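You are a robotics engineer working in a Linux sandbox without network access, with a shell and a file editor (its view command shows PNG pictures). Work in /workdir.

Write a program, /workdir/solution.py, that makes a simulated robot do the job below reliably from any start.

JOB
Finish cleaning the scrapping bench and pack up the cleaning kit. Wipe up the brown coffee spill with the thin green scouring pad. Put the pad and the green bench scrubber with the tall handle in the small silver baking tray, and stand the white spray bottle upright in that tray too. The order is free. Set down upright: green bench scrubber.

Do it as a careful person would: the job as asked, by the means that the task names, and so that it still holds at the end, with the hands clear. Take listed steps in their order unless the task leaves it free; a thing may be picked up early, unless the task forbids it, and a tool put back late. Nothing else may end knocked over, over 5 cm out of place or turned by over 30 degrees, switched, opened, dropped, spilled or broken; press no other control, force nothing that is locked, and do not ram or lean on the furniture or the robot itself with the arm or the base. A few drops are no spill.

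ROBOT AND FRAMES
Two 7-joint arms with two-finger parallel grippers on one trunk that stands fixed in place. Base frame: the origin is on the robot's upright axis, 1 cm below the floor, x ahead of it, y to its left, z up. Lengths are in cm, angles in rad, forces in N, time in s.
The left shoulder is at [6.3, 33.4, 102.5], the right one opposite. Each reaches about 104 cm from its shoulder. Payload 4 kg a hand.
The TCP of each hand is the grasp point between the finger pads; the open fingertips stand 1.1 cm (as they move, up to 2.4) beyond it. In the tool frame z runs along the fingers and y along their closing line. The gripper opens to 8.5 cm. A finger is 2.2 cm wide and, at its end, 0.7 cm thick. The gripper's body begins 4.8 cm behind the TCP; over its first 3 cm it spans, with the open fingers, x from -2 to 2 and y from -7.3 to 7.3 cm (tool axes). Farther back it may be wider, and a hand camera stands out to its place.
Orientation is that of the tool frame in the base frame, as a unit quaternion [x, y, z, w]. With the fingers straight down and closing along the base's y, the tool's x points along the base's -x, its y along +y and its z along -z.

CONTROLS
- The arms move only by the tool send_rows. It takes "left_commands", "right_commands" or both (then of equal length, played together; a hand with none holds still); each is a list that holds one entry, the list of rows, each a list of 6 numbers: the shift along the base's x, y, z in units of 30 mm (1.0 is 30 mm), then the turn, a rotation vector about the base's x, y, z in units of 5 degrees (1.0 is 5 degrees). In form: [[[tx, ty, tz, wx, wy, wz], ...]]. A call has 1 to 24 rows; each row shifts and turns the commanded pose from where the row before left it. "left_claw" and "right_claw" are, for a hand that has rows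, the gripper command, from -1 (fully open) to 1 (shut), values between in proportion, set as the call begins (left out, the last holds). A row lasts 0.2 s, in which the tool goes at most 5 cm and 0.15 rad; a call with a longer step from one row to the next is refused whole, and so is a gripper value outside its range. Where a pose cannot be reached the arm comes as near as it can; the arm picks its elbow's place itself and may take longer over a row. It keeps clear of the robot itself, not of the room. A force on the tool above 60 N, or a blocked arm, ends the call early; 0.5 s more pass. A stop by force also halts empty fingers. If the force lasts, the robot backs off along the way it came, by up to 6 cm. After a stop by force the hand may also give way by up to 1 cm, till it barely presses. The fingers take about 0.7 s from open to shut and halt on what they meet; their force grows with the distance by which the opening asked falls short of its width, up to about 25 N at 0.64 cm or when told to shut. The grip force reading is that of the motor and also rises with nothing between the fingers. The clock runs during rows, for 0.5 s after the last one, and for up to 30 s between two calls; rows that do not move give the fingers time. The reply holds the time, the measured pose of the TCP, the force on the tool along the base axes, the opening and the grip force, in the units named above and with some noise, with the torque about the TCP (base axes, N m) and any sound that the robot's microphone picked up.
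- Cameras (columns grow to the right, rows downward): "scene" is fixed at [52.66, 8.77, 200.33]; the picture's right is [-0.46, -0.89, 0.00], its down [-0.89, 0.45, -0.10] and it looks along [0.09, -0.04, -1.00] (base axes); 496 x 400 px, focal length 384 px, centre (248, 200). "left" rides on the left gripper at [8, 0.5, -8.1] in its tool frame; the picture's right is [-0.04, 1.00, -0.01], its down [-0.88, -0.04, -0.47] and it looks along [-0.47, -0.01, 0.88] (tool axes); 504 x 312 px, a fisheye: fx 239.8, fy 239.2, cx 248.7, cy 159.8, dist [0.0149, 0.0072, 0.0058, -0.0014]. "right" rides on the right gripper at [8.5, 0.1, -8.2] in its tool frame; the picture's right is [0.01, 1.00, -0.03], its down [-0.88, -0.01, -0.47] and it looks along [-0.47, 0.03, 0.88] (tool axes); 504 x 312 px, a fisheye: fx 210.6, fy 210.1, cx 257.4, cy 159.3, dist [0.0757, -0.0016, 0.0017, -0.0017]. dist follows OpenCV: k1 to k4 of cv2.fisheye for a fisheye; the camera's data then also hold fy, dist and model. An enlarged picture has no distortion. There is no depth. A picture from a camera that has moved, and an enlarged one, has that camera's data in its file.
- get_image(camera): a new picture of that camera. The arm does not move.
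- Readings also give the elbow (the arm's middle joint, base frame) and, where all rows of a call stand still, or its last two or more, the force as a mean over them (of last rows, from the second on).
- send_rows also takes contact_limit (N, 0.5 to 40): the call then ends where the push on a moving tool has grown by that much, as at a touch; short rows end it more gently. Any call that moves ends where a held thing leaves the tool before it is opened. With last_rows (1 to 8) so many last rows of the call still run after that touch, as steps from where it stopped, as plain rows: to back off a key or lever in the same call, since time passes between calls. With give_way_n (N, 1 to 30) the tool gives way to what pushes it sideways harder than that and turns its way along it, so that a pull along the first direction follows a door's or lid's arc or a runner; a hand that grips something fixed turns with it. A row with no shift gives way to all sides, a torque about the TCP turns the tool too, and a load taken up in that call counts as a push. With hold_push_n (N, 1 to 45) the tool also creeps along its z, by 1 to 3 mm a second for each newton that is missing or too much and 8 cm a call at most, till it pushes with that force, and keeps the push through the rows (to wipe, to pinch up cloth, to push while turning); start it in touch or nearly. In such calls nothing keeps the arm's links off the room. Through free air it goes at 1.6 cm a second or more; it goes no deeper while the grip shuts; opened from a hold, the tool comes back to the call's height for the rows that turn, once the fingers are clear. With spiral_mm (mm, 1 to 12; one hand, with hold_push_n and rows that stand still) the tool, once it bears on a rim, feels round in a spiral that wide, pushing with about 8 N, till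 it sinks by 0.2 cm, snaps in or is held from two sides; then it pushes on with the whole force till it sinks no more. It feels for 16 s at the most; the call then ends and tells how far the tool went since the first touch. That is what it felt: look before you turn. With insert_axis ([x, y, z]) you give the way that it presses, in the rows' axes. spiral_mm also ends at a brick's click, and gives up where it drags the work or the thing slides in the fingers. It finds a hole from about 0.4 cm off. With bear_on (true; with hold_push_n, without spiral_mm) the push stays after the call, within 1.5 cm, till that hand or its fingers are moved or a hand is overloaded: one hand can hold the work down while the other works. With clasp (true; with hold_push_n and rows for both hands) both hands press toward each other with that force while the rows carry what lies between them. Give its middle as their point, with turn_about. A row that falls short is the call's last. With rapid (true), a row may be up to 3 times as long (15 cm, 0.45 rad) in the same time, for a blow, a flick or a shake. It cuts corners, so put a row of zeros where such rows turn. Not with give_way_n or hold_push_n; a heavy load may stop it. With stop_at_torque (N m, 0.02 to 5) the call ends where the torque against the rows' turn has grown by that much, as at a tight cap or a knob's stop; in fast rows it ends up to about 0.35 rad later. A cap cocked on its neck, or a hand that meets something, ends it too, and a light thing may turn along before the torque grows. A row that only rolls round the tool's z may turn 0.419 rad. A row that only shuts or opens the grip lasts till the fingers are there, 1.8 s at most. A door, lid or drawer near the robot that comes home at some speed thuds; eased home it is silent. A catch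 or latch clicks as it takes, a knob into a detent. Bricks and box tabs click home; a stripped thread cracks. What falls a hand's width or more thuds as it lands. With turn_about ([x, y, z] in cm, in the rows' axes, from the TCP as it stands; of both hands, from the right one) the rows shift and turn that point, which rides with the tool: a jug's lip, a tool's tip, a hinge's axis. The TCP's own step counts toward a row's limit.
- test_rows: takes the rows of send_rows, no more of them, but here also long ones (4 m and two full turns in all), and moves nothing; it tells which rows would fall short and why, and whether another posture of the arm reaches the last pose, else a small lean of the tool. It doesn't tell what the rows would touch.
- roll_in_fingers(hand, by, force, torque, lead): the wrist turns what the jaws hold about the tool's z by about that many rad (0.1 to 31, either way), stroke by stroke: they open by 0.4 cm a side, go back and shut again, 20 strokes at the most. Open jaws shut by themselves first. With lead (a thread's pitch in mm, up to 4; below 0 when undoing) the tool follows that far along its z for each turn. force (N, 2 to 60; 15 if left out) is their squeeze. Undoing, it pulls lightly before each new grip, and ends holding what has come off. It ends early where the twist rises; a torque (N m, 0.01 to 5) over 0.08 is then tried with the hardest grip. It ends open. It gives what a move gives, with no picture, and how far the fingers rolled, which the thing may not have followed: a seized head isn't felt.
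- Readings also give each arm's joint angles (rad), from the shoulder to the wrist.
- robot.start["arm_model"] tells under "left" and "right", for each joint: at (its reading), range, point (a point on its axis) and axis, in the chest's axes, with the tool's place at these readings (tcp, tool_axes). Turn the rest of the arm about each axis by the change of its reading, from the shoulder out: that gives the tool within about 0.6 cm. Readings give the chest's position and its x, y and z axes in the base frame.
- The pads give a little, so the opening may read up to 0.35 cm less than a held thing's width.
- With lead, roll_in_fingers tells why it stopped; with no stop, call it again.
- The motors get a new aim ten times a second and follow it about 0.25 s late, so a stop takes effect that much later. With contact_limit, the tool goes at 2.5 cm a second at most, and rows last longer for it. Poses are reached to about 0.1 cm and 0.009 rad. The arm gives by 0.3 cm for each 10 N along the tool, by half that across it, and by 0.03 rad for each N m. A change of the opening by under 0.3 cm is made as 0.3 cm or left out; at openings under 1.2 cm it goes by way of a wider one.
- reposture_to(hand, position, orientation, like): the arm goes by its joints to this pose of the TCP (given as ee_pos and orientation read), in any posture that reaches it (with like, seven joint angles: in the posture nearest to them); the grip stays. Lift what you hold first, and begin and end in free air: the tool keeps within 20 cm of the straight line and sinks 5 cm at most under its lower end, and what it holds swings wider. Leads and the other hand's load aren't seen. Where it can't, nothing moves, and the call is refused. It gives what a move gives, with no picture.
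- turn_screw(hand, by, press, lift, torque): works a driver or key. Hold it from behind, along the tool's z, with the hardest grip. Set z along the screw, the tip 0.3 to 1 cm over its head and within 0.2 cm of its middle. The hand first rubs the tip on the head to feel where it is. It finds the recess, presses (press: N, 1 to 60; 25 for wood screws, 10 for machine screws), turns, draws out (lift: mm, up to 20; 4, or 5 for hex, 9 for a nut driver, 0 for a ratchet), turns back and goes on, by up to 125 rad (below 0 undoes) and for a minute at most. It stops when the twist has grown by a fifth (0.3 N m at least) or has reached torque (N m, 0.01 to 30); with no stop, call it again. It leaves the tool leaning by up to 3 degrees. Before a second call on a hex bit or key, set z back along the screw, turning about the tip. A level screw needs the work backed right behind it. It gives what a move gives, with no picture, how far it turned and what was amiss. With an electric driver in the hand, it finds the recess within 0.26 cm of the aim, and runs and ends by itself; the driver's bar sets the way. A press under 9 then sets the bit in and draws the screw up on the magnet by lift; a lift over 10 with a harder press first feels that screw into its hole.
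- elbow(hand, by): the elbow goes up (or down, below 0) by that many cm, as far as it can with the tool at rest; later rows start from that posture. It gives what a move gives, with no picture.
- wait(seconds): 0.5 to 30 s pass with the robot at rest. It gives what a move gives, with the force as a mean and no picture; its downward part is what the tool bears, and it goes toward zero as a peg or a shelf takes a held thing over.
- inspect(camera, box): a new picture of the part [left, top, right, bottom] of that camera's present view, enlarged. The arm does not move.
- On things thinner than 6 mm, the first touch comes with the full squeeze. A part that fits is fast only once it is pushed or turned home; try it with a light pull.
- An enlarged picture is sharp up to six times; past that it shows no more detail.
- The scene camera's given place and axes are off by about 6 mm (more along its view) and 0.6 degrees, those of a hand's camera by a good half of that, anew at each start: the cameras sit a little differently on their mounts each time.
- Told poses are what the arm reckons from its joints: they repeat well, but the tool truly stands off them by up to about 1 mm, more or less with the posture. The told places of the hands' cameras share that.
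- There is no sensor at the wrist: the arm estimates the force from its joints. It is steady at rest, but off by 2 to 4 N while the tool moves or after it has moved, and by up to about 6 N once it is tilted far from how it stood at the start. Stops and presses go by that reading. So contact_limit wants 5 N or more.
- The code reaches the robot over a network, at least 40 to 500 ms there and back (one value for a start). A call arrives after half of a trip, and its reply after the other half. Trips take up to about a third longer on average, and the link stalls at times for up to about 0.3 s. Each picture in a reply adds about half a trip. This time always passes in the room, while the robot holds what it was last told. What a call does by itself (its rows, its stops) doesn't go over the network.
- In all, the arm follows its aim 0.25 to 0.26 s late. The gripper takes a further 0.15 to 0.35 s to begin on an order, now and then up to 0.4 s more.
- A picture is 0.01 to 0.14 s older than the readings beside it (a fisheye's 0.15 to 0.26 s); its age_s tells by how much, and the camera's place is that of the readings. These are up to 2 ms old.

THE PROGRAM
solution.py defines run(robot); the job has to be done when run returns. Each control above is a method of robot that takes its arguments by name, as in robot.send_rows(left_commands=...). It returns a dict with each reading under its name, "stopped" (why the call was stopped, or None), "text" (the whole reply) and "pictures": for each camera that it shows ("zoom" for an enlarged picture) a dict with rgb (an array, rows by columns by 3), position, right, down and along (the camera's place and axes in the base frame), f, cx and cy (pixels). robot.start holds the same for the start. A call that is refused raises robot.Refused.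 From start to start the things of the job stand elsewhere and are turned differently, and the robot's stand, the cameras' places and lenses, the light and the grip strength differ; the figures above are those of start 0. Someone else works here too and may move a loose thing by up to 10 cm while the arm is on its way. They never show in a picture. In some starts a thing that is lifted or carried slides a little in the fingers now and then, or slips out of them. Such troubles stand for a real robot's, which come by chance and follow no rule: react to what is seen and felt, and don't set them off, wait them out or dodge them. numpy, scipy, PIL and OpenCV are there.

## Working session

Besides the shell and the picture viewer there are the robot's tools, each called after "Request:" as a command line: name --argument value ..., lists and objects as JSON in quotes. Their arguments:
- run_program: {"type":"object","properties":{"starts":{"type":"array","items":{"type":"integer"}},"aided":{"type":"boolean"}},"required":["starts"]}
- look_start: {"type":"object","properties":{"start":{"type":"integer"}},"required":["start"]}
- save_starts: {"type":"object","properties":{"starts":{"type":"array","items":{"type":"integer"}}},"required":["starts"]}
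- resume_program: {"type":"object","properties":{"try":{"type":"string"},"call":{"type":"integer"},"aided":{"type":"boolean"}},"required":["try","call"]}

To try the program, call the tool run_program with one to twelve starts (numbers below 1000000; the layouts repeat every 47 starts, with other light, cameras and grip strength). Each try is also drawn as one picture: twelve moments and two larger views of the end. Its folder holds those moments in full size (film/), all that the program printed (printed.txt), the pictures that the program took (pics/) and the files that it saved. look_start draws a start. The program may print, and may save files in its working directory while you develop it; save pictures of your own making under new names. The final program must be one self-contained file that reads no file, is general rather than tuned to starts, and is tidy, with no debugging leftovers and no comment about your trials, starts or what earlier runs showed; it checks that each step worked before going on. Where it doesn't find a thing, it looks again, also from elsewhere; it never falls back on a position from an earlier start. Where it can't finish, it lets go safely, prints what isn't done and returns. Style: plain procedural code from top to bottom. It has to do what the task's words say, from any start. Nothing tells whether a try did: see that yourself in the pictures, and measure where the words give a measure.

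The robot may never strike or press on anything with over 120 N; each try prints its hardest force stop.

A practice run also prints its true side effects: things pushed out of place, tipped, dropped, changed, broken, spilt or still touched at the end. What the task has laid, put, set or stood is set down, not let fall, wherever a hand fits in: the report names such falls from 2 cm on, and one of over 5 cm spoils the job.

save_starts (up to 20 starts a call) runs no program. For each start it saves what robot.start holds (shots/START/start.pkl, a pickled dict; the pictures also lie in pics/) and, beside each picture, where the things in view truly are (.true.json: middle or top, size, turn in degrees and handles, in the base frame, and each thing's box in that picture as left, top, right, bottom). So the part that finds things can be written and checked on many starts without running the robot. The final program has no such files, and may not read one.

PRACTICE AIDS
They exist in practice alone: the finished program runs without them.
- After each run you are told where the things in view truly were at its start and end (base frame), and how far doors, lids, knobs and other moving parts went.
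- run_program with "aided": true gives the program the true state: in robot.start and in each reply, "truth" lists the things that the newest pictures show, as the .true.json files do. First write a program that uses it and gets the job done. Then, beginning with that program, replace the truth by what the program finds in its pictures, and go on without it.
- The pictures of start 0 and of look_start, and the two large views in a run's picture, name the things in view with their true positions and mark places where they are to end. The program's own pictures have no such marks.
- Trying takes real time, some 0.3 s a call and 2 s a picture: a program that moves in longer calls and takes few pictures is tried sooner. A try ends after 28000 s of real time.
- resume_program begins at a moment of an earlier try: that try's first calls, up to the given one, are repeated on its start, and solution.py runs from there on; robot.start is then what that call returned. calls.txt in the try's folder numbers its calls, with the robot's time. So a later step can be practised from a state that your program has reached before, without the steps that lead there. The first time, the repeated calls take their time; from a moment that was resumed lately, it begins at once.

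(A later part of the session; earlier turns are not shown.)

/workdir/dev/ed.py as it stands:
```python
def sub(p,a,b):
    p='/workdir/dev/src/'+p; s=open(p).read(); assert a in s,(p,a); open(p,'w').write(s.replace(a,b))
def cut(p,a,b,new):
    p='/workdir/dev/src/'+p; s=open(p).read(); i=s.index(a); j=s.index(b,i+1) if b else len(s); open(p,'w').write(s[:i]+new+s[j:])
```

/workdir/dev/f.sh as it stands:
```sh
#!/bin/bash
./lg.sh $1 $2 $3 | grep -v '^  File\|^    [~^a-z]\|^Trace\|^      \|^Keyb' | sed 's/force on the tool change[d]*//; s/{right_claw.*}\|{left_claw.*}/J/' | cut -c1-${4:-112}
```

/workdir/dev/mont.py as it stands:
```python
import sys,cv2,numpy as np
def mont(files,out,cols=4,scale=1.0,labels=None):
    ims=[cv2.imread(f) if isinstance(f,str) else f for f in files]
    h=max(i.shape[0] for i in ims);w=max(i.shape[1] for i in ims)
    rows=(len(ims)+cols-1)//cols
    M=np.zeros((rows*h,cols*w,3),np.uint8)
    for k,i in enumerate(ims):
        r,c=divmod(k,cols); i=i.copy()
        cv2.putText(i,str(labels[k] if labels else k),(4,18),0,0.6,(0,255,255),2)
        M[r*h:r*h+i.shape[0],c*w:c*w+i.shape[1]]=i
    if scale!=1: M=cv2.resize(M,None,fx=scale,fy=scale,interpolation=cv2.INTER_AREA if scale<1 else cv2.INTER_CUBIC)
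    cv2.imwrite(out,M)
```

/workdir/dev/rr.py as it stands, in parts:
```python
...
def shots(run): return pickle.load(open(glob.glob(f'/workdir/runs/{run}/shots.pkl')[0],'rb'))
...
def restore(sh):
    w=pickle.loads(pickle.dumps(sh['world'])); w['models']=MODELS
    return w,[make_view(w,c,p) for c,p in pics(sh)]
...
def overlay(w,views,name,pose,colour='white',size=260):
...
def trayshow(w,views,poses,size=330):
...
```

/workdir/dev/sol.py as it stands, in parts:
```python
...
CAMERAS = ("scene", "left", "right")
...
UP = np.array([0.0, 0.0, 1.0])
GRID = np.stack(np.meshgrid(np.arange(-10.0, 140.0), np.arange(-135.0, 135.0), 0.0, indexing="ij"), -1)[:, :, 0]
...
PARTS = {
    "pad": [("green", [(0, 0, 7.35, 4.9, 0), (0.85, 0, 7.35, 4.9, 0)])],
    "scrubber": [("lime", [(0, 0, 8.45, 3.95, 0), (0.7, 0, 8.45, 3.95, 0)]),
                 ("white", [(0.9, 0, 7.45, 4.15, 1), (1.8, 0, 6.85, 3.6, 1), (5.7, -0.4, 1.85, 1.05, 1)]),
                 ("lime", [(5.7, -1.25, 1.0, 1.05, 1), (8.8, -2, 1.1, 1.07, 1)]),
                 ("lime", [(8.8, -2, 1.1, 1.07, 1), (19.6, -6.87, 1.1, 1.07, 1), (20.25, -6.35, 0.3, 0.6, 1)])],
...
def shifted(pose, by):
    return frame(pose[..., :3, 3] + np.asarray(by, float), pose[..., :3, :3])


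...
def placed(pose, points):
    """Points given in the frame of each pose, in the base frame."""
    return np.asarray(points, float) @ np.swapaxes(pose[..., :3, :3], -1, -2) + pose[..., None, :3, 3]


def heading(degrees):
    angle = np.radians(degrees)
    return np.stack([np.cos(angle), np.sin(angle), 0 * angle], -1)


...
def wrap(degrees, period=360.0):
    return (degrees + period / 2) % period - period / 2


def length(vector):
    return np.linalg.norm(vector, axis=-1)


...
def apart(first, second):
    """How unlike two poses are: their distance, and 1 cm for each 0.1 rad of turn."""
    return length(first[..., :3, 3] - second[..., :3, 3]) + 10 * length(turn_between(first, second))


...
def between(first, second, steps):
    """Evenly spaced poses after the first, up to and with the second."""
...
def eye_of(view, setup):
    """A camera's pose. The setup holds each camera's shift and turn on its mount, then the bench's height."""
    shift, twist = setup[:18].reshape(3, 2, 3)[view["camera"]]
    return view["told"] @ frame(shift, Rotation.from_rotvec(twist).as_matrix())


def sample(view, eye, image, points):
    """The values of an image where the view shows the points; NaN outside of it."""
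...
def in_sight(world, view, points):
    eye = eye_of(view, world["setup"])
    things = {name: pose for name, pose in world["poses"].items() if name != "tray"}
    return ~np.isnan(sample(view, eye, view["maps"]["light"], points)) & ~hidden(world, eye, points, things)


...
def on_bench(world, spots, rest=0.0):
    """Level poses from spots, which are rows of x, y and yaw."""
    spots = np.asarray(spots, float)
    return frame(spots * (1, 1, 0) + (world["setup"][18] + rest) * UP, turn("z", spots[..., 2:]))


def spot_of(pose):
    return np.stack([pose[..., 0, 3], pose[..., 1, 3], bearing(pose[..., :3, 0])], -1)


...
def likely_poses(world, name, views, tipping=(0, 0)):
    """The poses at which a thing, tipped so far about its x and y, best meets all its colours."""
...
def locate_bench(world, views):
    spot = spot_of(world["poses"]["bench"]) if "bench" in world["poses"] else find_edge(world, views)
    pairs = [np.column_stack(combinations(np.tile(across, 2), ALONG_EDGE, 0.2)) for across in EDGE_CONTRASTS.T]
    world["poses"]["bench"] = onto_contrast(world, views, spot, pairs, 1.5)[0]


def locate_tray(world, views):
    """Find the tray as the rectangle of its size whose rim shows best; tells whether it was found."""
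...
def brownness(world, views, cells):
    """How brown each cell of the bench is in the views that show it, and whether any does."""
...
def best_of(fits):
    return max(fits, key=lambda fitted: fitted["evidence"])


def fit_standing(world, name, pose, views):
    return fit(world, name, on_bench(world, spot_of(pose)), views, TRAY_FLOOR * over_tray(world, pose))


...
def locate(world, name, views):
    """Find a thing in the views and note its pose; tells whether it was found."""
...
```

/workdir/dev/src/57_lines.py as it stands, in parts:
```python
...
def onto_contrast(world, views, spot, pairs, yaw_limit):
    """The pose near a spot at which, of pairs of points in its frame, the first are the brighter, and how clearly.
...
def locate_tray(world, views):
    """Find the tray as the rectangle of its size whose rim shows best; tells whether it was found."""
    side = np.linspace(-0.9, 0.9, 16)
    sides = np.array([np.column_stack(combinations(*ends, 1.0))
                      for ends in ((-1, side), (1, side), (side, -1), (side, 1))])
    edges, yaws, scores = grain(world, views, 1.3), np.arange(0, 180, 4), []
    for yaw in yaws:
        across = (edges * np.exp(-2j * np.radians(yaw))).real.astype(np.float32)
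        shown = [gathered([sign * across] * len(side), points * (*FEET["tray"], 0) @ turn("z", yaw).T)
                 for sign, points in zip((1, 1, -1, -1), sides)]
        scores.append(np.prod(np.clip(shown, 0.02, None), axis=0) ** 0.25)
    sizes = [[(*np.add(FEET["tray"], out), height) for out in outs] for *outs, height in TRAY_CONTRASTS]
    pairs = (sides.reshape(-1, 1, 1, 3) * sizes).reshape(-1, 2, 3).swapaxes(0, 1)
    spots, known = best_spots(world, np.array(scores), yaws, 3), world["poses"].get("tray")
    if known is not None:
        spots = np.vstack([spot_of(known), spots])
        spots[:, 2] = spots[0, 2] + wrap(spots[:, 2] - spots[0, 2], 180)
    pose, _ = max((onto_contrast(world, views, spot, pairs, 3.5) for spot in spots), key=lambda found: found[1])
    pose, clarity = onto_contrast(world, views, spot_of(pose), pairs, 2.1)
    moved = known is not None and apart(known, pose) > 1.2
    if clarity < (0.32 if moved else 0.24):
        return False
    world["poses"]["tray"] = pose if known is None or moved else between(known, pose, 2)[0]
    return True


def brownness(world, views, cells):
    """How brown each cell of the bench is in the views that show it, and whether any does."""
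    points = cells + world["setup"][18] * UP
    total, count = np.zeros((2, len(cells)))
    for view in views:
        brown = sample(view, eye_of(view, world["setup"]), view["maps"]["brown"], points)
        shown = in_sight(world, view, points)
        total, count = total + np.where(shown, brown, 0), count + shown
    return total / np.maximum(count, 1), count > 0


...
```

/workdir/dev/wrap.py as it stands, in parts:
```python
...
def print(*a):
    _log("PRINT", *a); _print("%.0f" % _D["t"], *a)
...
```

View /tmp/v.png

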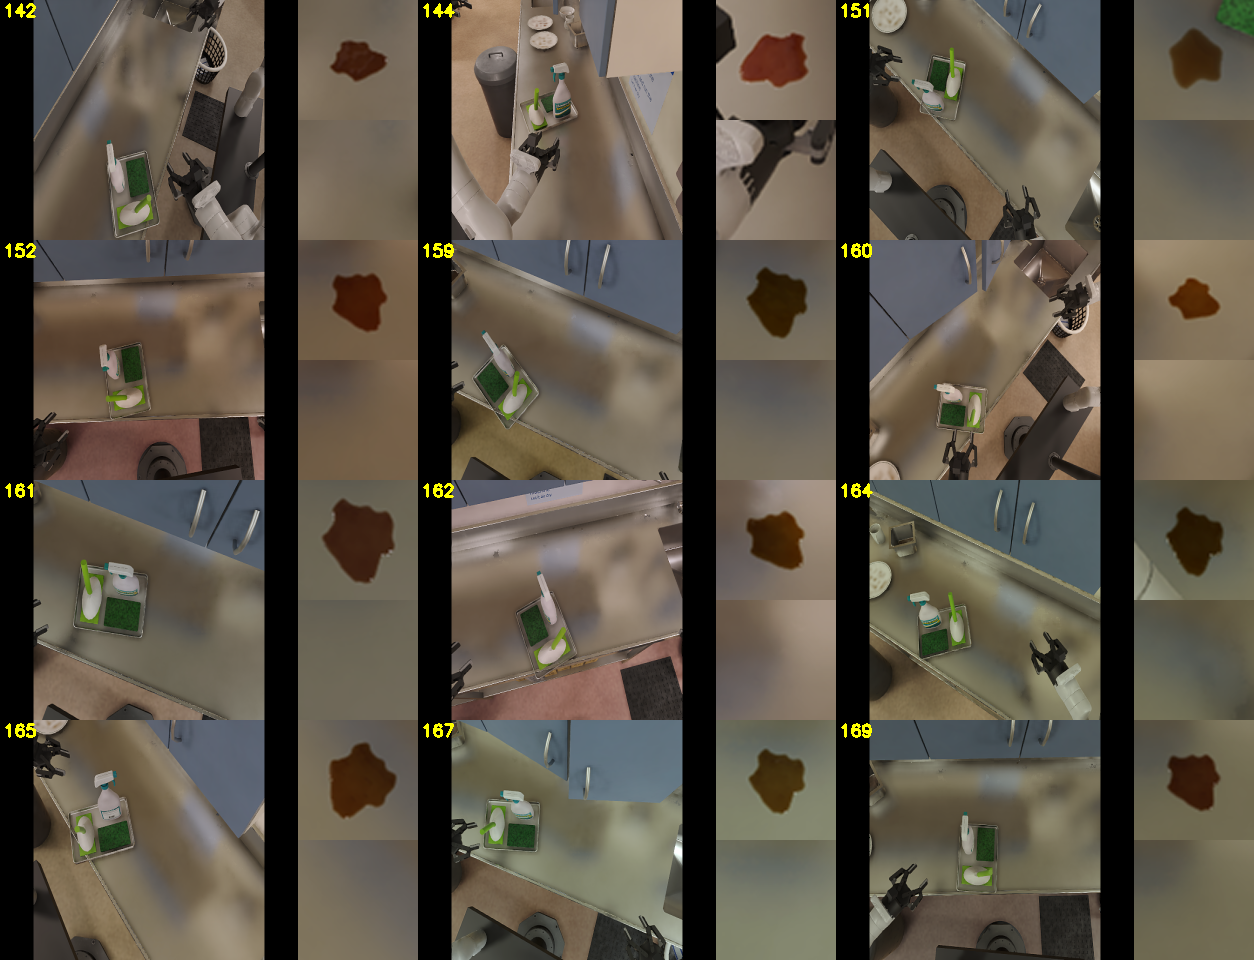

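```bash
cd /workdir/dev && cat rr.py; ls ../runs/028_start144/film ../runs/028_start144/pics | head -30; ./f.sh 028_start144 0 900 110 | grep -v "send\|repo" | head -80
```

```text
"""Helpers to replay perception on a run's logged views."""
import pickle,glob,cv2,numpy as np
open('/workdir/dev/sol.py','w').write(''.join(open(f).read() for f in sorted(glob.glob('/workdir/dev/src/*.py'))))
import sol as S
from sol import *
from mont import mont
np.set_printoptions(suppress=True,precision=2,linewidth=200)
MODELS=build_models()
def shots(run): return pickle.load(open(glob.glob(f'/workdir/runs/{run}/shots.pkl')[0],'rb'))
def pics(sh): return [(c,{**p,'rgb':cv2.imdecode(p['rgb'],1)}) for c,p in sh['pics']]
def restore(sh):
    w=pickle.loads(pickle.dumps(sh['world'])); w['models']=MODELS
    return w,[make_view(w,c,p) for c,p in pics(sh)]
def show(shs,out='/tmp/v.png',h=312):
    rows=[np.hstack([cv2.resize(p['rgb'][:,:,::-1],(int(p['rgb'].shape[1]*h/p['rgb'].shape[0]),h)) for c,p in pics(sh)]) for sh in shs]
    W=max(r.shape[1] for r in rows); cv2.imwrite(out,np.vstack([np.pad(r,((0,0),(0,W-r.shape[1]),(0,0))) for r in rows]))
import util as U
def overlay(w,views,name,pose,colour='white',size=260):
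    out=[]
    for v in views:
        eye=eye_of(v,w['setup']); p={**v['lens'],'position':eye[:3,3],'right':eye[:3,0],'down':eye[:3,1],'along':eye[:3,2]}
        pts,nrm,miss,sharp=outline_misses(w,name,pose,v,eye,.4); uv=U.project(p,placed(pose,MODELS[name]['points'])); c=np.clip((uv.min(0)+uv.max(0))/2,0,500); r=min(np.ptp(uv,axis=0).max()*.65,170); k=size/2/r
        M=np.array([[k,0,size/2-k*(c[0]-.5)],[0,k,size/2-k*(c[1]-.5)]]); a=cv2.warpAffine(p['rgb'][:,:,::-1],M,(size,size),flags=cv2.INTER_CUBIC); b=cv2.cvtColor((cv2.warpAffine(v['maps'][colour].astype(np.float32),M,(size,size)).clip(0,1)*255).astype(np.uint8),cv2.COLOR_GRAY2BGR)
        ag=sharp/(1+(miss/.24)**2)
        for q,g in zip(U.project(p,pts) if len(pts) else [],ag): cv2.circle(b,tuple(int(x) for x in (q-c)*k+size/2),1,(0,int(255*g),int(255*(1-g))),-1)
        cv2.putText(b,'%.2f %d'%(ag.sum()/max(len(ag),1),len(ag)),(3,14),0,.5,(0,255,255)); out+=[a,b]
    return np.hstack(out+[out[0]*0]*(6-len(out)))
def survey_world(i):
    d,s,T=U.survey(i); keep=S.build_model; S.build_model=lambda p:None; w=first_world(s); S.build_model=keep; w['models']=MODELS; w['readings']=d['readings']
    return w,[make_view(w,c,d['pics'][c]) for c in CAMERAS],T
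def tpose(T,n):
    T[n].setdefault('foot_top_z',[T[n]['centre'][2]-{'pad':.45,'tray':1,'scrubber':10.3,'bottle':13.5}[n],0]); return U.truepose(T,n)
def perr(T,n,p):
    tp=tpose(T,n); return np.array([*(p-tp)[:2,3],wrap(spot_of(p)[2]-spot_of(tp)[2],180 if n in('pad','tray') else 360)])
def proj(w,v,pts):
    eye=eye_of(v,w['setup']); return U.project({**v['lens'],'position':eye[:3,3],'right':eye[:3,0],'down':eye[:3,1],'along':eye[:3,2]},np.array(pts,float))
def trayshow(w,views,poses,size=330):
    out=[]
    for v in views:
        cs=[proj(w,v,placed(p,[(15,11,1.8),(-15,11,1.8),(-15,-11,1.8),(15,-11,1.8)])) for p in poses]; uv=cs[0]
        c=np.clip((uv.min(0)+uv.max(0))/2,0,500); r=min(np.ptp(uv,axis=0).max()*.6,200); k=size/2/r
        M=np.array([[k,0,size/2-k*(c[0]-.5)],[0,k,size/2-k*(c[1]-.5)]]); a=cv2.warpAffine(v['lens']['rgb'][:,:,::-1],M,(size,size),flags=cv2.INTER_CUBIC)
        for uv,col in zip(cs,((0,0,255),(255,0,0))):
            for q in uv: cv2.circle(a,tuple(int(x) for x in (q-c)*k+size/2),2,col,-1)
        out.append(a)
    return np.hstack(out+[out[0]*0]*(3-len(out)))
../runs/028_start144/film:
00_0s.png
01_40s.png
02_100s.png
03_140s.png
04_191s.png
05_264s.png
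06_355s.png
07_377s.png
08_413s.png
09_447s.png
10_484s.png
11_500s.png

../runs/028_start144/pics:
000_left.json
000_left.png
000_right.json
000_right.png
000_scene.json
000_scene.png
009_scene.json
009_scene.png
010_left.json
010_left.png
011_right.json
011_right.png
018_scene.json
018_scene.png
019_left.json
4 survey
    #0 pad m0.54 [49.2 -73.0 91.0] err [0.1 0.5 -0.2] yaw -0.0 
    #0 tray NOT FOUND
    #1 pad m0.56 [49.4 -73.4 90.9] err [0.3 0.1 -0.1] yaw -0.1 
18 wipe_spill
18 slide_pad over_spill
18 drag
18 press_pad
    #2 pad m0.63 [49.2 -73.4 90.9] err [0.1 0.1 -0.2] yaw -0.1 
    #2 tray NOT FOUND [64.1 -29.0 155.5] err [0.3 -0.0 -0.1] yaw 0.5 
    #3 pad m0.81 [49.0 -73.5 91.0] err [-0.1 0.0 -0.2] yaw -0.0 
    #4 pad m0.79 [39.4 -56.7 89.4] err [-0.1 0.1 -0.2] yaw -0.6 
35 drag
    #5 pad m0.80 [41.4 -54.1 89.5] err [-0.1 0.0 -0.2] yaw -0.5 
40 drag
40 press_pad
    #6 pad m0.65 [41.3 -53.8 89.8] err [-0.2 0.2 -0.3] yaw -0.2 
    #6 tray NOT FOUND [64.1 -29.0 155.5] err [0.3 -0.0 -0.1] yaw 0.5 
    #7 pad m0.79 [41.3 -53.8 89.7] err [-0.2 0.2 -0.3] yaw -0.3 
    #8 pad m0.77 [40.9 -53.9 90.1] err [-0.2 0.2 -0.3] yaw 0.1 
57 slide_pad edge_places
57 drag
57 press_pad
    #9 pad m0.64 [40.9 -54.1 89.8] err [-0.2 0.0 -0.3] yaw -0.2 
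    #9 tray NOT FOUND [64.1 -29.0 155.5] err [0.3 -0.0 -0.1] yaw 0.5 
    #10 pad m0.76 [40.9 -54.1 89.7] err [-0.2 0.0 -0.2] yaw -0.3 
    #11 pad m0.63 [36.2 -37.2 112.3] err [-0.2 -0.1 -0.2] yaw -0.7 
71 drag
71 press_pad
    #12 pad m0.60 [36.2 -37.2 112.4] err [-0.2 -0.1 -0.3] yaw -0.6 
    #12 tray NOT FOUND [64.1 -29.0 155.5] err [0.3 -0.0 -0.1] yaw 0.5 
    #13 pad m0.61 [36.2 -37.2 112.4] err [-0.2 -0.1 -0.2] yaw -0.6 
    #14 pad m0.63 [34.7 -34.8 117.2] err [-0.2 -0.1 -0.2] yaw 0.2 
86 survey
    #15 pad m0.41 [34.7 -34.8 116.9] err [-0.1 -0.1 -0.3] yaw -0.1 
    #15 tray NOT FOUND [64.1 -29.0 155.5] err [0.3 -0.0 -0.1] yaw 0.5 
    #16 pad m0.48 [34.8 -34.9 117.8] err [-0.0 -0.2 -0.3] yaw 0.8 
100 pack_pad
100 slide_pad edge_places
100 drag
100 press_pad
    #17 pad m0.61 [34.9 -34.6 117.0] err [0.1 0.1 -0.3] yaw 0.0 
    #17 bottle m0.44 [59.7 -86.4 -29.7] err [-0.2 -0.0 -0.2] yaw 3.3 
    #17 tray NOT FOUND [63.9 -29.0 155.5] err [0.1 -0.0 -0.2] yaw 0.5 
    #18 pad m0.73 [34.8 -34.6 117.1] err [0.1 0.1 -0.3] yaw 0.1 
    #19 pad m0.74 [34.3 -34.1 117.3] err [0.1 0.0 -0.3] yaw -0.7 
113 pinch_pad
    #20 pad m0.44 [34.3 -34.2 117.5] err [0.1 -0.1 -0.1] yaw -0.5 
126 lay_pad
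    #21 pad NOT FOUND m0.40 [36.2 -37.8 -62.5] err [0.1 -0.1 0.0] yaw -0.5 
    #21 tray NOT FOUND [63.9 -29.0 155.5] err [0.1 -0.0 -0.2] yaw 0.5 
    #22 pad NOT FOUND m0.17 [73.1 -28.8 -24.3] err [-0.2 -0.0 0.2] yaw -3.3 lean 50.3/50
    #22 bottle m0.63 [59.5 -86.6 -36.1] err [-0.3 -0.3 -0.2] yaw -3.1 
139 MOVED pad [-2.6 1.1 -4.9] 4
140 MOVED pad [0.0 0.0 -0.5] 0
145 survey
    #23 pad m0.50 [71.2 -27.5 -22.7] err [0.2 0.2 -0.3] yaw 0.3 
    #23 tray NOT FOUND [63.8 -29.0 155.3] err [0.0 -0.0 -0.2] yaw 0.3 
    #24 pad m0.50 [71.2 -27.5 -22.5] err [0.2 0.2 -0.3] yaw 0.5 
159 take_hold
    #25 bottle m0.53 [59.9 -86.5 -32.5] err [0.1 -0.1 -0.1] yaw 0.5 
    #25 tray NOT FOUND [63.9 -29.0 155.4] err [0.1 0.0 -0.2] yaw 0.4 
    #26 bottle m0.61 [59.9 -86.6 -33.0] err [0.1 -0.2 -0.1] yaw -0.0 
    #27 bottle m0.57 [59.9 -86.4 -33.1] err [0.0 -0.1 -0.1] yaw -0.1 
173 set_down
    #28 bottle m0.43 [59.6 -86.4 -35.0] err [-0.0 -0.0 -0.1] yaw -2.0 lean 0.6/0
    #28 tray NOT FOUND [63.9 -29.0 155.4] err [0.1 0.0 -0.2] yaw 0.4 
    #29 bottle m0.43 [66.1 -72.8 -30.9] err [0.0 -0.0 -0.1] yaw 0.1 lean 0.7/1
    #30 bottle m0.51 [74.8 -53.5 -23.3] err [0.1 0.3 -0.2] yaw 8.7 lean 0.8/1
    #30 tray NOT FOUND [63.8 -29.0 155.2] err [-0.0 -0.0 -0.1] yaw 0.2 
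    #31 bottle m0.59 [72.0 -46.8 -31.8] err [0.0 0.1 -0.1] yaw 1.2 lean 1.4/2
    #32 bottle m0.62 [67.3 -36.7 -25.8] err [0.0 0.0 -0.1] yaw 0.2 lean 0.5/0
195 let_go
    #34 bottle m0.70 [67.5 -36.7 -24.9] err [0.0 0.0 -0.1] yaw 0.1 lean 0.6/0
209 survey
    #35 pad m0.56 [71.2 -27.6 -22.8] err [0.2 0.1 -0.2] yaw 0.2 
    #35 bottle m0.66 [67.6 -36.7 -21.7] err [0.0 0.1 -0.1] yaw 3.3 
212 take_hold
    #36 scrubber m0.65 [93.3 -36.6 -20.4] err [0.2 -0.0 -0.1] yaw -0.4 
    #37 scrubber m0.68 [93.2 -36.6 -20.2] err [0.1 -0.0 -0.0] yaw -0.2 
```

View /workdir/runs/028_start144/film.png

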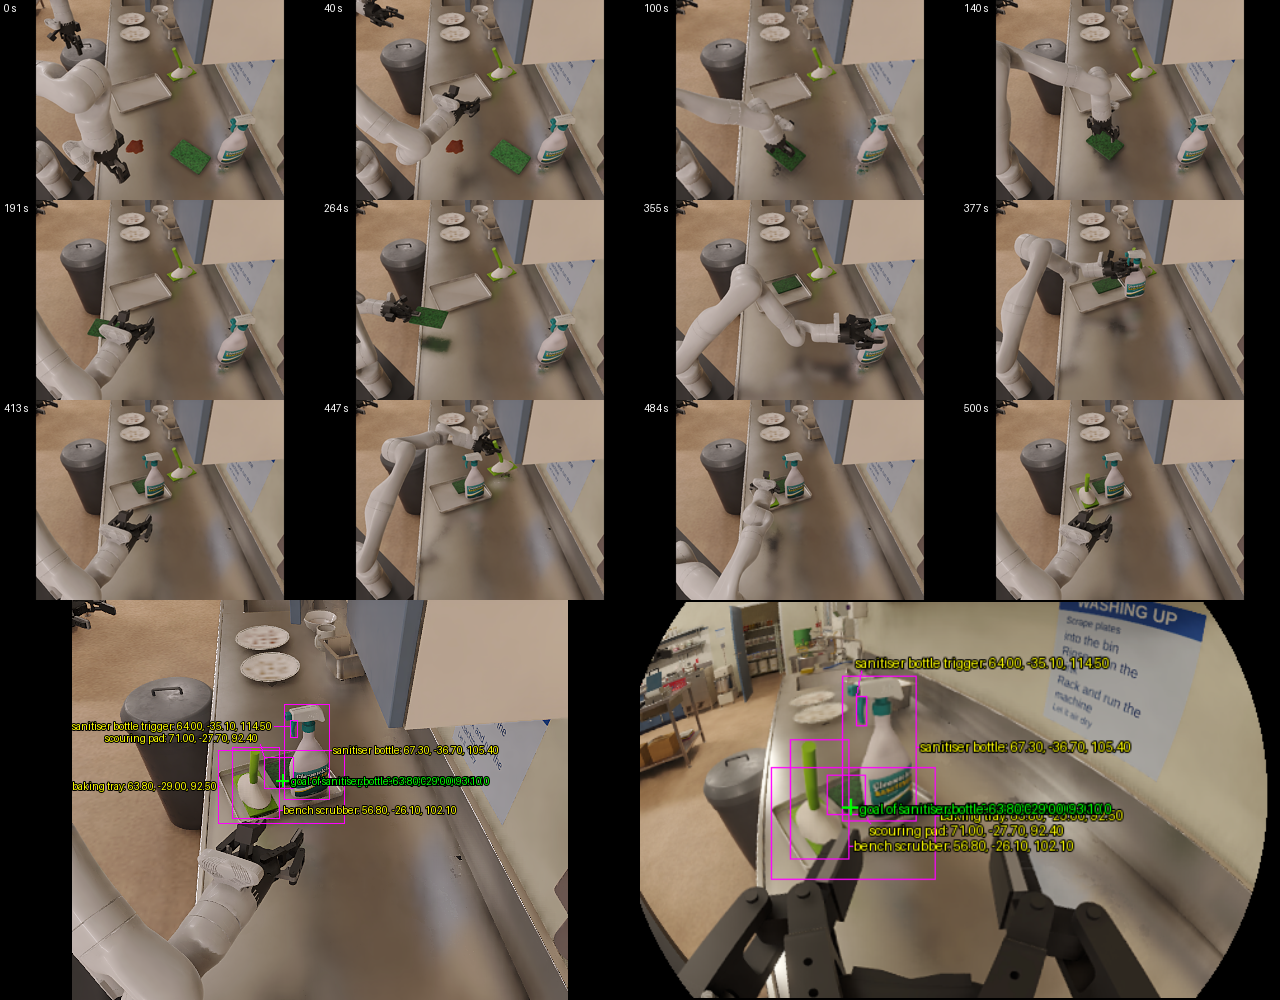

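```bash
cd /workdir/dev && cat > tq.py <<'P'
from rr import *
import sys
keep=S.onto_contrast
rec=[]
def oc(w,v,spot,pairs,lim):
    out=keep(w,v,spot,pairs,lim); rec.append(out); return out
S.onto_contrast=oc
for run in sys.argv[1:]:
  for d in sorted(glob.glob(f'/workdir/runs/{run}*')):
    shs=shots(d.split('/')[-1]); line=[]
    for i,sh in enumerate(shs):
        if len(sh['pics'])<3: continue
        if len(line)>=int(14 if 'start' in run else 5): break
        if 'start' not in run and i%3: continue
        w,v=restore(sh); rec.clear()
        if 'bench' not in w['poses']:
            for n in PARTS: locate(w,n,v)
            S.locate_bench(w,v); rec.clear()
        S.locate_tray(w,v); t=sh['truth']['tray']
        ok=lambda p: length(p[:2,3]-t['centre'][:2])<1.2 and abs(wrap(spot_of(p)[2]-t['yaw'],180))<4
        line.append('%d:%.2f/%.2f'%(i,max([c for p,c in rec if ok(p)],default=0),max([c for p,c in rec if not ok(p)],default=0)))
    print(d.split('/')[-1],*line,flush=True)
P
export OMP_NUM_THREADS=1; (python tq.py 028_start144 028 > /tmp/a.txt &  python tq.py 025 019 > /tmp/b.txt; wait); cat /tmp/a.txt /tmp/b.txt
```

```text
028_start144 0:0.21/0.14 1:0.27/0.16 2:0.19/0.15 6:0.21/0.16 9:0.19/0.14 12:0.22/0.14 15:0.21/0.14 16:0.25/0.15 17:0.22/0.16 20:0.23/0.16 21:0.23/0.15 22:0.28/0.15 23:0.24/0.13 24:0.34/0.14
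028_start142 0:0.47/0.06 9:0.61/0.06 12:0.47/0.05 15:0.35/0.07 21:0.37/0.11
028_start144 0:0.21/0.14 6:0.21/0.16 9:0.19/0.14 12:0.22/0.14 15:0.21/0.14
028_start151 0:0.38/0.10 9:0.51/0.14 12:0.43/0.07 15:0.36/0.08 21:0.35/0.11
028_start152 0:0.41/0.11 15:0.51/0.13 18:0.44/0.17 24:0.44/0.10 33:0.49/0.20
028_start159 0:0.46/0.08 12:0.46/0.08 15:0.44/0.16 21:0.39/0.06 24:0.43/0.15
028_start160 0:0.39/0.08 15:0.40/0.07 18:0.47/0.14 21:0.50/0.08 24:0.50/0.15
028_start161 0:0.34/0.10 9:0.33/0.08 12:0.34/0.14 15:0.38/0.14 18:0.28/0.13
028_start162 0:0.34/0.08 15:0.31/0.10 18:0.41/0.07 24:0.41/0.10 27:0.41/0.09
028_start164 0:0.41/0.12 12:0.46/0.11 15:0.41/0.16 21:0.48/0.15 24:0.51/0.10
028_start165 0:0.47/0.12 12:0.47/0.11 15:0.46/0.13 21:0.36/0.06 30:0.55/0.16
028_start167 0:0.34/0.12 3:0.30/0.10 6:0.43/0.09 9:0.47/0.12 18:0.34/0.09
028_start169 0:0.37/0.10 12:0.44/0.14 15:0.39/0.13 18:0.44/0.15 24:0.52/0.18
025_start100 0:0.38/0.08 21:0.34/0.15 24:0.46/0.22 27:0.46/0.09 30:0.39/0.14
025_start101 0:0.35/0.06 12:0.40/0.12 15:0.43/0.10 18:0.43/0.07 21:0.30/0.13
025_start102 0:0.28/0.11 12:0.32/0.14 15:0.34/0.14 18:0.34/0.14 21:0.29/0.14
025_start103 0:0.43/0.18 12:0.45/0.09 15:0.40/0.25 18:0.40/0.12 21:0.39/0.08
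025_start106 0:0.33/0.12 12:0.34/0.15 15:0.36/0.06 18:0.32/0.04 21:0.33/0.18
025_start107 0:0.41/0.10 15:0.43/0.06 18:0.45/0.28 21:0.42/0.04 24:0.41/0.13
025_start110 0:0.33/0.09 12:0.40/0.06 15:0.38/0.07 21:0.43/0.12 30:0.42/0.13
025_start111 0:0.41/0.16 12:0.33/0.26 15:0.45/0.16 21:0.43/0.22 27:0.37/0.25
025_start94 0:0.45/0.10 12:0.53/0.13 15:0.53/0.10 18:0.44/0.07 21:0.33/0.12
025_start96 0:0.40/0.11 6:0.48/0.13 15:0.43/0.09 18:0.38/0.18 21:0.33/0.17
025_start98 0:0.47/0.08 3:0.61/0.13 9:0.57/0.14 12:0.46/0.09 15:0.45/0.07
025_start99 0:0.47/0.07 12:0.52/0.13 15:0.40/0.04 18:0.50/0.11 24:0.41/0.15
019_start1 0:0.31/0.04 9:0.52/0.10 12:0.52/0.13 15:0.32/0.11 18:0.35/0.16
019_start10 0:0.43/0.09 12:0.35/0.15 15:0.52/0.12 18:0.49/0.16 24:0.43/0.13
019_start11 0:0.39/0.10 18:0.37/0.08 21:0.44/0.16 24:0.53/0.20 30:0.39/0.18
019_start14 0:0.38/0.12 9:0.43/0.15 12:0.40/0.14 15:0.44/0.17 21:0.55/0.13
019_start15 0:0.47/0.11 15:0.48/0.10 18:0.50/0.13 24:0.49/0.12 27:0.49/0.05
019_start19 0:0.34/0.06 12:0.31/0.07 15:0.34/0.13 21:0.44/0.10 27:0.42/0.09
019_start21 0:0.43/0.10 15:0.37/0.10 18:0.46/0.12 24:0.43/0.09 27:0.45/0.08
019_start22 0:0.38/0.08 9:0.45/0.17 12:0.44/0.14 15:0.38/0.10 18:0.41/0.14
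019_start25 0:0.43/0.11 12:0.49/0.08 15:0.44/0.06 18:0.44/0.08 24:0.52/0.06
019_start27 0:0.51/0.14 6:0.51/0.15 12:0.59/0.06 18:0.54/0.13 21:0.48/0.07
019_start29 0:0.50/0.11 12:0.46/0.10 15:0.43/0.09 18:0.41/0.23 24:0.40/0.14
019_start3 0:0.39/0.10 9:0.45/0.10 12:0.43/0.15 15:0.37/0.11 18:0.52/0.13
```

```bash
cd /workdir/dev && cat > tq.py <<'P'
from rr import *
shs=shots('028_start144'); rows=[]
for i in (0,1,9):
    sh=shs[i]; w,v=restore(sh); t=sh['truth']['tray']
    if i==0:
        for n in PARTS: locate(w,n,v)
    rows.append(trayshow(w,v,[on_bench(w,[*t['centre'][:2],t['yaw']])]))
cv2.imwrite('/tmp/v.png',np.vstack(rows))
P
python tq.py
```

```text
(no output)
```

View /tmp/v.png

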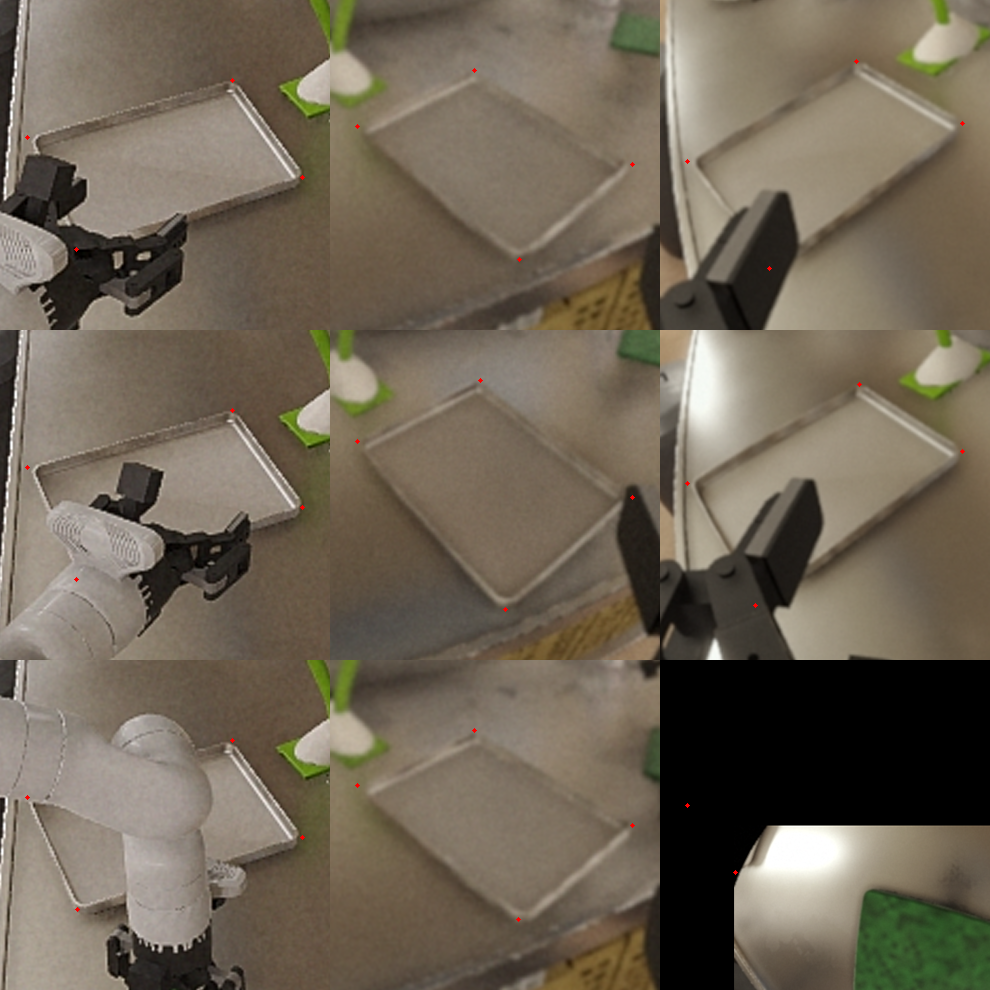

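```bash
cd /workdir/dev && cat > tq.py <<'P'
from ed import *
cut('57_lines.py', "    pose, _ = max((onto_contrast", "def brownness", '''    poses, clarities = zip(*[onto_contrast(world, views, spot, pairs, 3.5) for spot in spots])
    pose, clarity = onto_contrast(world, views, spot_of(poses[np.argmax(clarities)]), pairs, 2.1)
    rival = clarities[0] * (apart(poses[0], pose) > 1.2)  # any but the likeliest place has to show much more clearly
    if clarity < np.clip(1.7 * rival, 0.17, 0.32):
        return False
    world["poses"]["tray"] = pose if known is None or apart(known, pose) > 1.2 else between(known, pose, 2)[0]
    return True


''')
P
python tq.py; cat > tq.py <<'P'
from rr import *
import sys
g=np.random.default_rng(1)
for run in sys.argv[1:]:
  for d in sorted(glob.glob(f'/workdir/runs/{run}*')):
    shs=shots(d.split('/')[-1]); line=[]; n=0
    for i,sh in enumerate(shs):
        if len(sh['pics'])<3 or ('start' not in run and i%3): continue
        for mode in 'km':
            w,v=restore(sh)
            if 'bench' not in w['poses']:
                if mode=='m': continue
                for nm in PARTS: locate(w,nm,v)
                S.locate_bench(w,v)
            off=0
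            if mode=='m' and 'tray' in w['poses']:
                off=g.uniform(1,10); w['poses']['tray']=shifted(w['poses']['tray'],off*heading(g.uniform(0,360)))
            ok=S.locate_tray(w,v); t=sh['truth']['tray']; n+=1
            if not ok: line.append(f'{i}{mode}:NF({off:.1f})'); continue
            p=w['poses']['tray']; e=length(p[:2,3]-t['centre'][:2]); a=abs(wrap(spot_of(p)[2]-t['yaw'],180))
            if e>.7 or a>2: line.append(f'{i}{mode}:{e:.1f},{a:.0f}({off:.1f})')
    print(d.split('/')[-1],n,*line,flush=True)
P
export OMP_NUM_THREADS=1; (python tq.py 028_start144 028 > /tmp/a.txt & sleep 2; python tq.py 025 019_start2 > /tmp/b.txt; wait); cat /tmp/a.txt /tmp/b.txt
```

```text
028_start144 57 47m:NF(2.7)
028_start142 15
028_start144 21
028_start151 17 36m:NF(8.8)
028_start152 11
028_start159 11
028_start160 15 36m:1.0,0(8.1)
028_start161 11
028_start162 11
028_start164 15
028_start165 13
028_start167 19
028_start169 17
025_start100 13
025_start101 13 30m:NF(5.4)
025_start102 17
025_start103 13
025_start106 17
025_start107 11
025_start110 13
025_start111 15
025_start94 17
025_start96 23
025_start98 15
025_start99 13
019_start21 37 22m:0.8,0(1.2) 31m:0.7,0(1.2)
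019_start22 41
019_start25 43
019_start27 39
019_start29 39
```

```bash
cd /workdir/dev && cat > tq.py <<'P'
from rr import *
import sys,re
for run in sys.argv[1:]:
  for d in sorted(glob.glob(f'/workdir/runs/{run}*')):
    shs=shots(d.split('/')[-1]); sh=shs[0]; w,v=restore(sh)
    for nm in PARTS: locate(w,nm,v)
    S.locate_bench(w,v); S.locate_tray(w,v)
    top = np.abs(placed(np.linalg.inv(w["poses"]["bench"]), GRID)[..., 0] - 29) < 27
    brown = np.zeros(top.shape); brown[top] = brownness(w, v, GRID[top])[0]
    patches, count = ndimage.label(brown > 0.35); amounts = ndimage.sum(brown > 0.6, patches, np.arange(count + 1))
    core=GRID[ndimage.binary_erosion(patches==amounts.argmax())]+w['setup'][18]*UP; o=[]
    for x,c in zip(v,CAMERAS):
        hsv=cv2.cvtColor(cv2.GaussianBlur(x['lens']['rgb'].astype(np.float32)/w['greys'][c],(0,0),.6),cv2.COLOR_RGB2HSV); e=eye_of(x,w['setup']); s=in_sight(w,x,core)
        o.append('h%3.0f s%.2f v%.2f'%tuple(np.nanmedian(sample(x,e,im,core[s])) for im in (wrap(hsv[...,0]),hsv[...,1],hsv[...,2])) if s.sum()>2 else ' '*16)
    low={n:1 for n in PARTS}; insurvey=False
    for l in open(d+'/log.txt'):
        p=l.split()
        if len(p)<3: continue
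        if p[2]=='survey': insurvey=True
        elif p[2] in PARTS:
            m=re.search(r' m(0\.\d+)',l)
            if insurvey and m: low[p[2]]=min(low[p[2]],float(m[1]))
        elif p[2] not in('views','tray','repo','send'): insurvey=False
    print(d.split('/')[-1].ljust(13),np.sort(amounts)[::-1][:2].astype(int),' | '.join(o),*low.values(),flush=True)
P
export OMP_NUM_THREADS=1; (python tq.py 028 024 > /tmp/a.txt & sleep 2; python tq.py 025 019 > /tmp/b.txt; wait); cat /tmp/a.txt /tmp/b.txt
```

```text
028_start142  [34  0] h 19 s0.72 v0.62 | h 21 s0.77 v0.49 | h 20 s0.77 v0.35 0.72 0.56 0.63
028_start144  [30  0] h 12 s0.66 v0.71 | h 11 s0.52 v0.65 |                  0.41 0.58 0.5
028_start151  [38  0] h 32 s0.74 v0.55 | h 29 s0.81 v0.64 | h 29 s0.75 v0.41 0.61 0.64 0.55
028_start152  [40  0] h 24 s0.88 v0.62 | h 16 s0.79 v0.58 | h 23 s0.75 v0.37 0.56 0.59 0.69
028_start159  [37  0] h 39 s0.95 v0.41 | h 31 s0.83 v0.41 | h 33 s0.84 v0.32 0.58 0.64 0.57
028_start160  [35  0] h 31 s0.95 v0.73 | h 24 s0.74 v0.56 | h 23 s0.74 v0.38 0.53 0.6 0.64
028_start161  [31  0] h 20 s0.63 v0.58 | h 13 s0.51 v0.41 | h 20 s0.60 v0.35 0.67 0.56 0.44
028_start162  [39  0] h 34 s0.92 v0.48 | h 31 s0.86 v0.56 | h 30 s0.92 v0.40 0.62 0.62 0.69
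028_start164  [34  0] h 35 s0.95 v0.39 | h 26 s0.53 v0.46 |                  0.64 0.59 0.57
028_start165  [37  0] h 29 s0.82 v0.56 | h 25 s0.77 v0.48 | h 22 s0.74 v0.36 0.66 0.54 0.38
028_start167  [34  0] h 37 s0.78 v0.58 | h 31 s0.73 v0.49 | h 30 s0.67 v0.46 0.53 0.62 0.49
028_start169  [36  0] h 22 s0.78 v0.60 | h 18 s0.72 v0.48 | h 19 s0.71 v0.33 0.7 0.58 0.61
024_start48   [37  0] h 34 s0.81 v0.65 | h 30 s0.85 v0.59 | h 32 s0.74 v0.38 0.78 0.56 0.5
024_start55   [38  0] h 20 s0.75 v0.45 | h 20 s0.91 v0.53 | h 11 s0.67 v0.39 0.6 0.63 0.17
024_start58   [38  0] h 26 s0.86 v0.68 | h 19 s0.75 v0.60 | h 24 s0.76 v0.44 0.65 0.66 0.73
024_start63   [36  0] h 27 s0.64 v0.51 | h 23 s0.82 v0.51 | h 26 s0.75 v0.58 0.66 0.64 0.11
024_start65   [39  0] h 26 s0.84 v0.60 | h 27 s0.77 v0.62 | h 29 s0.81 v0.40 0.74 0.6 0.65
024_start66   [31  0] h 19 s0.56 v0.52 | h 14 s0.55 v0.55 | h  8 s0.51 v0.38 0.62 0.65 0.63
024_start67   [37  0] h 30 s0.89 v0.43 | h 25 s0.79 v0.45 | h 32 s0.94 v0.36 0.72 0.61 0.45
024_start70   [39  0] h 24 s0.77 v0.51 | h 20 s0.70 v0.47 | h 26 s0.78 v0.53 0.73 0.61 0.42
024_start71   [33  0] h 23 s0.76 v0.65 | h 19 s0.62 v0.45 | h 16 s0.69 v0.32 0.78 0.61 0.43
024_start73   [33  0] h 27 s0.90 v0.54 | h 20 s0.53 v0.45 | h 23 s0.65 v0.34 0.68 0.63 0.55
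025_start100  [25  0] h 20 s0.56 v0.35 | h 12 s0.55 v0.39 | h 19 s0.57 v0.31 0.6 0.66 0.57
025_start101  [31  0] h 25 s0.58 v0.51 | h 23 s0.62 v0.56 | h 20 s0.54 v0.36 0.63 0.54 0.6
025_start102  [38  0] h 21 s0.83 v0.56 | h 14 s0.61 v0.49 | h 13 s0.64 v0.34 0.68 0.6 0.5
025_start103  [35  0] h 29 s0.61 v0.40 | h 27 s0.64 v0.42 | h 24 s0.66 v0.31 0.64 0.59 0.57
025_start106  [37  0] h 20 s0.67 v0.50 | h 11 s0.66 v0.58 | h 22 s0.68 v0.58 0.64 0.61 0.49
025_start107  [32  0] h 24 s0.64 v0.43 | h 27 s0.82 v0.56 | h 29 s0.69 v0.37 0.69 0.59 0.51
025_start110  [36  0] h 23 s0.65 v0.51 | h  6 s0.48 v0.51 | h 20 s0.63 v0.55 0.54 0.59 0.46
025_start111  [42  0] h 35 s0.95 v0.58 | h 33 s0.88 v0.57 | h 32 s0.87 v0.45 0.63 0.59 0.49
025_start94   [39  0] h 32 s0.99 v0.52 | h 27 s0.83 v0.56 | h 28 s0.78 v0.49 0.63 0.58 0.7
025_start96   [39  0] h 26 s0.84 v0.65 | h 21 s0.74 v0.57 | h 22 s0.85 v0.41 0.71 0.64 0.62
025_start98   [36  0] h 33 s0.75 v0.40 | h 28 s0.82 v0.59 | h 33 s0.77 v0.40 0.65 0.61 0.69
025_start99   [38  0] h 33 s0.95 v0.61 | h 26 s0.87 v0.50 | h 32 s0.86 v0.44 0.65 0.61 0.69
019_start1    [35  0] h 33 s0.85 v0.64 | h 29 s0.65 v0.54 | h 30 s0.63 v0.36 0.54 0.55 0.68
019_start10   [33  0] h 28 s0.66 v0.61 | h 25 s0.67 v0.57 | h 28 s0.62 v0.39 0.58 0.63 0.53
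019_start11   [37  0] h 20 s0.63 v0.63 | h 19 s0.67 v0.56 | h 17 s0.59 v0.36 0.57 0.61 0.69
019_start14   [37  0] h 23 s0.80 v0.59 | h 19 s0.80 v0.60 | h 15 s0.76 v0.38 0.71 0.65 0.65
019_start15   [39  0] h 32 s0.91 v0.44 | h 25 s0.89 v0.58 |                  0.66 0.65 0.57
019_start19   [36  0] h 33 s0.81 v0.58 | h 29 s0.70 v0.50 | h 32 s0.74 v0.37 0.61 0.6 0.69
019_start21   [38  0] h 35 s0.91 v0.64 | h 28 s0.76 v0.56 | h 29 s0.91 v0.40 0.61 0.61 0.71
019_start22   [36  0] h 17 s0.61 v0.49 | h 15 s0.59 v0.56 | h 18 s0.69 v0.40 0.53 0.6 0.64
019_start25   [34  0] h 20 s0.61 v0.44 | h  8 s0.52 v0.50 | h 10 s0.60 v0.39 0.64 0.6 0.67
019_start27   [37  0] h 28 s0.91 v0.40 | h 19 s0.70 v0.57 | h 28 s0.83 v0.41 0.65 0.64 0.65
019_start29   [39  0] h 33 s0.92 v0.51 | h 30 s0.74 v0.47 | h 33 s0.77 v0.35 0.68 0.63 0.67
019_start3    [37  0] h 25 s0.85 v0.56 | h 15 s0.69 v0.54 | h 23 s0.80 v0.62 0.56 0.61 0.56
```

```bash
cd /workdir/dev && for r in 028_start165 028_start161 024_start70 024_start71 024_start67 025_start110; do echo $r $(grep -E "views|  bottle " ../runs/$r/log.txt | awk '$3=="views"{v=$4"/"$5} $3=="bottle"{print v":"($4=="OK"?$5:"NF"$6)}' | head -16); done
```

```text
028_start165 #0/3:NFm0.38 #1/3:m0.49 #2/3:m0.45 #8/3:m0.41 #11/3:m0.44 #13/3:m0.53 #14/3:m0.55 #15/3:m0.45 #16/3:m0.54 #19/3:m0.52 #20/3:m0.55 #21/3:m0.53 #22/3:m0.51 #25/3:m0.46 #26/3:m0.51 #27/2:m0.56
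028_start161 #0/3:m0.44 #1/3:m0.47 #7/3:m0.50 #9/3:m0.58 #10/3:m0.60 #11/3:m0.51 #12/3:m0.55 #13/2:m0.52 #14/2:m0.53 #15/3:m0.53 #16/3:m0.50 #17/3:m0.56 #18/3:m0.54 #19/3:m0.67 #21/2:m0.63 #22/3:m0.66
024_start70 #0/3:m0.46 #1/3:m0.47 #2/2:m0.39 #3/2:m0.39 #4/3:m0.43 #6/2:m0.40 #7/3:m0.43 #8/3:m0.43 #9/2:m0.37 #10/2:NFm0.31 #11/3:m0.43 #12/3:m0.42 #13/2:m0.36 #14/2:NFm0.31 #15/3:m0.43 #16/3:m0.46
024_start71 #0/3:m0.43 #1/3:m0.43 #4/3:m0.43 #5/3:m0.45 #6/3:m0.47 #9/3:m0.45 #10/3:m0.47 #13/3:m0.47 #16/3:m0.45 #17/3:m0.47 #20/3:m0.48 #23/3:m0.44 #24/3:m0.47 #27/3:m0.47 #30/3:m0.43 #31/3:m0.45
024_start67 #0/3:m0.46 #1/3:m0.44 #2/2:m0.44 #3/2:NFm0.33 #4/3:m0.45 #5/3:m0.49 #6/2:m0.45 #7/2:m0.43 #8/3:m0.38 #10/2:m0.44 #11/3:m0.45 #12/3:m0.43 #13/2:m0.41 #14/2:m0.38 #15/3:m0.42 #17/2:m0.37
025_start110 #0/3:m0.46 #1/3:m0.39 #8/3:m0.44 #11/3:m0.54 #13/3:m0.46 #14/3:m0.39 #15/3:m0.53 #16/3:m0.46 #19/3:m0.45 #20/3:m0.44 #21/3:m0.43 #22/3:m0.43 #25/3:m0.53 #26/3:m0.53 #27/2:m0.61 #28/2:m0.58
```

```bash
cd /workdir/dev && cat > tq.py <<'P'
from rr import *
rows=[]
for r,i in (('028_start165',0),('028_start161',0),('024_start71',0),('025_start110',1)):
    sh=shots(r)[i]; w,v=restore(sh)
    for nm in ('pad','scrubber'): locate(w,nm,v)
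    fits=[fit_standing(w,'bottle',p,v) for p in likely_poses(w,'bottle',v)]; t=sh['truth']['bottle']
    print(r,[('%.2f %.0f d%.0f y%.0f'%(f['match'],f['evidence'],length(f['pose'][:2,3]-t['centre'][:2]),wrap(spot_of(f['pose'])[2]-t['yaw']))) for f in fits])
    f=best_of(fits); w['setup']=f['setup']; rows.append(overlay(w,v,'bottle',f['pose'],size=210))
cv2.imwrite('/tmp/v.png',np.vstack(rows))
P
python tq.py
```

```text
028_start165 ['0.38 50 d0 y-3', '0.15 -84 d4 y165', '0.13 -91 d2 y-80', '0.17 -74 d1 y121', '0.20 -49 d4 y-26', '0.13 -100 d3 y81', '0.31 13 d0 y171']
028_start161 ['0.43 77 d0 y0', '0.40 63 d0 y3', '0.18 -67 d0 y-96', '0.11 -107 d6 y-137', '0.14 -87 d4 y124', '0.08 -123 d10 y158', '0.34 26 d0 y-180']
024_start71 ['0.24 -31 d1 y-41', '0.43 84 d1 y1', '0.12 -101 d4 y104', '0.14 -89 d1 y102', '0.19 -59 d3 y-2', '0.32 17 d1 y174', '0.19 -58 d0 y129']
025_start110 ['0.37 18 d0 y1', '0.38 19 d0 y-177', '0.13 -25 d3 y134', '0.09 -80 d19 y-68', '0.10 -43 d21 y-15', '0.09 -56 d13 y79', '0.38 18 d0 y-177']
```

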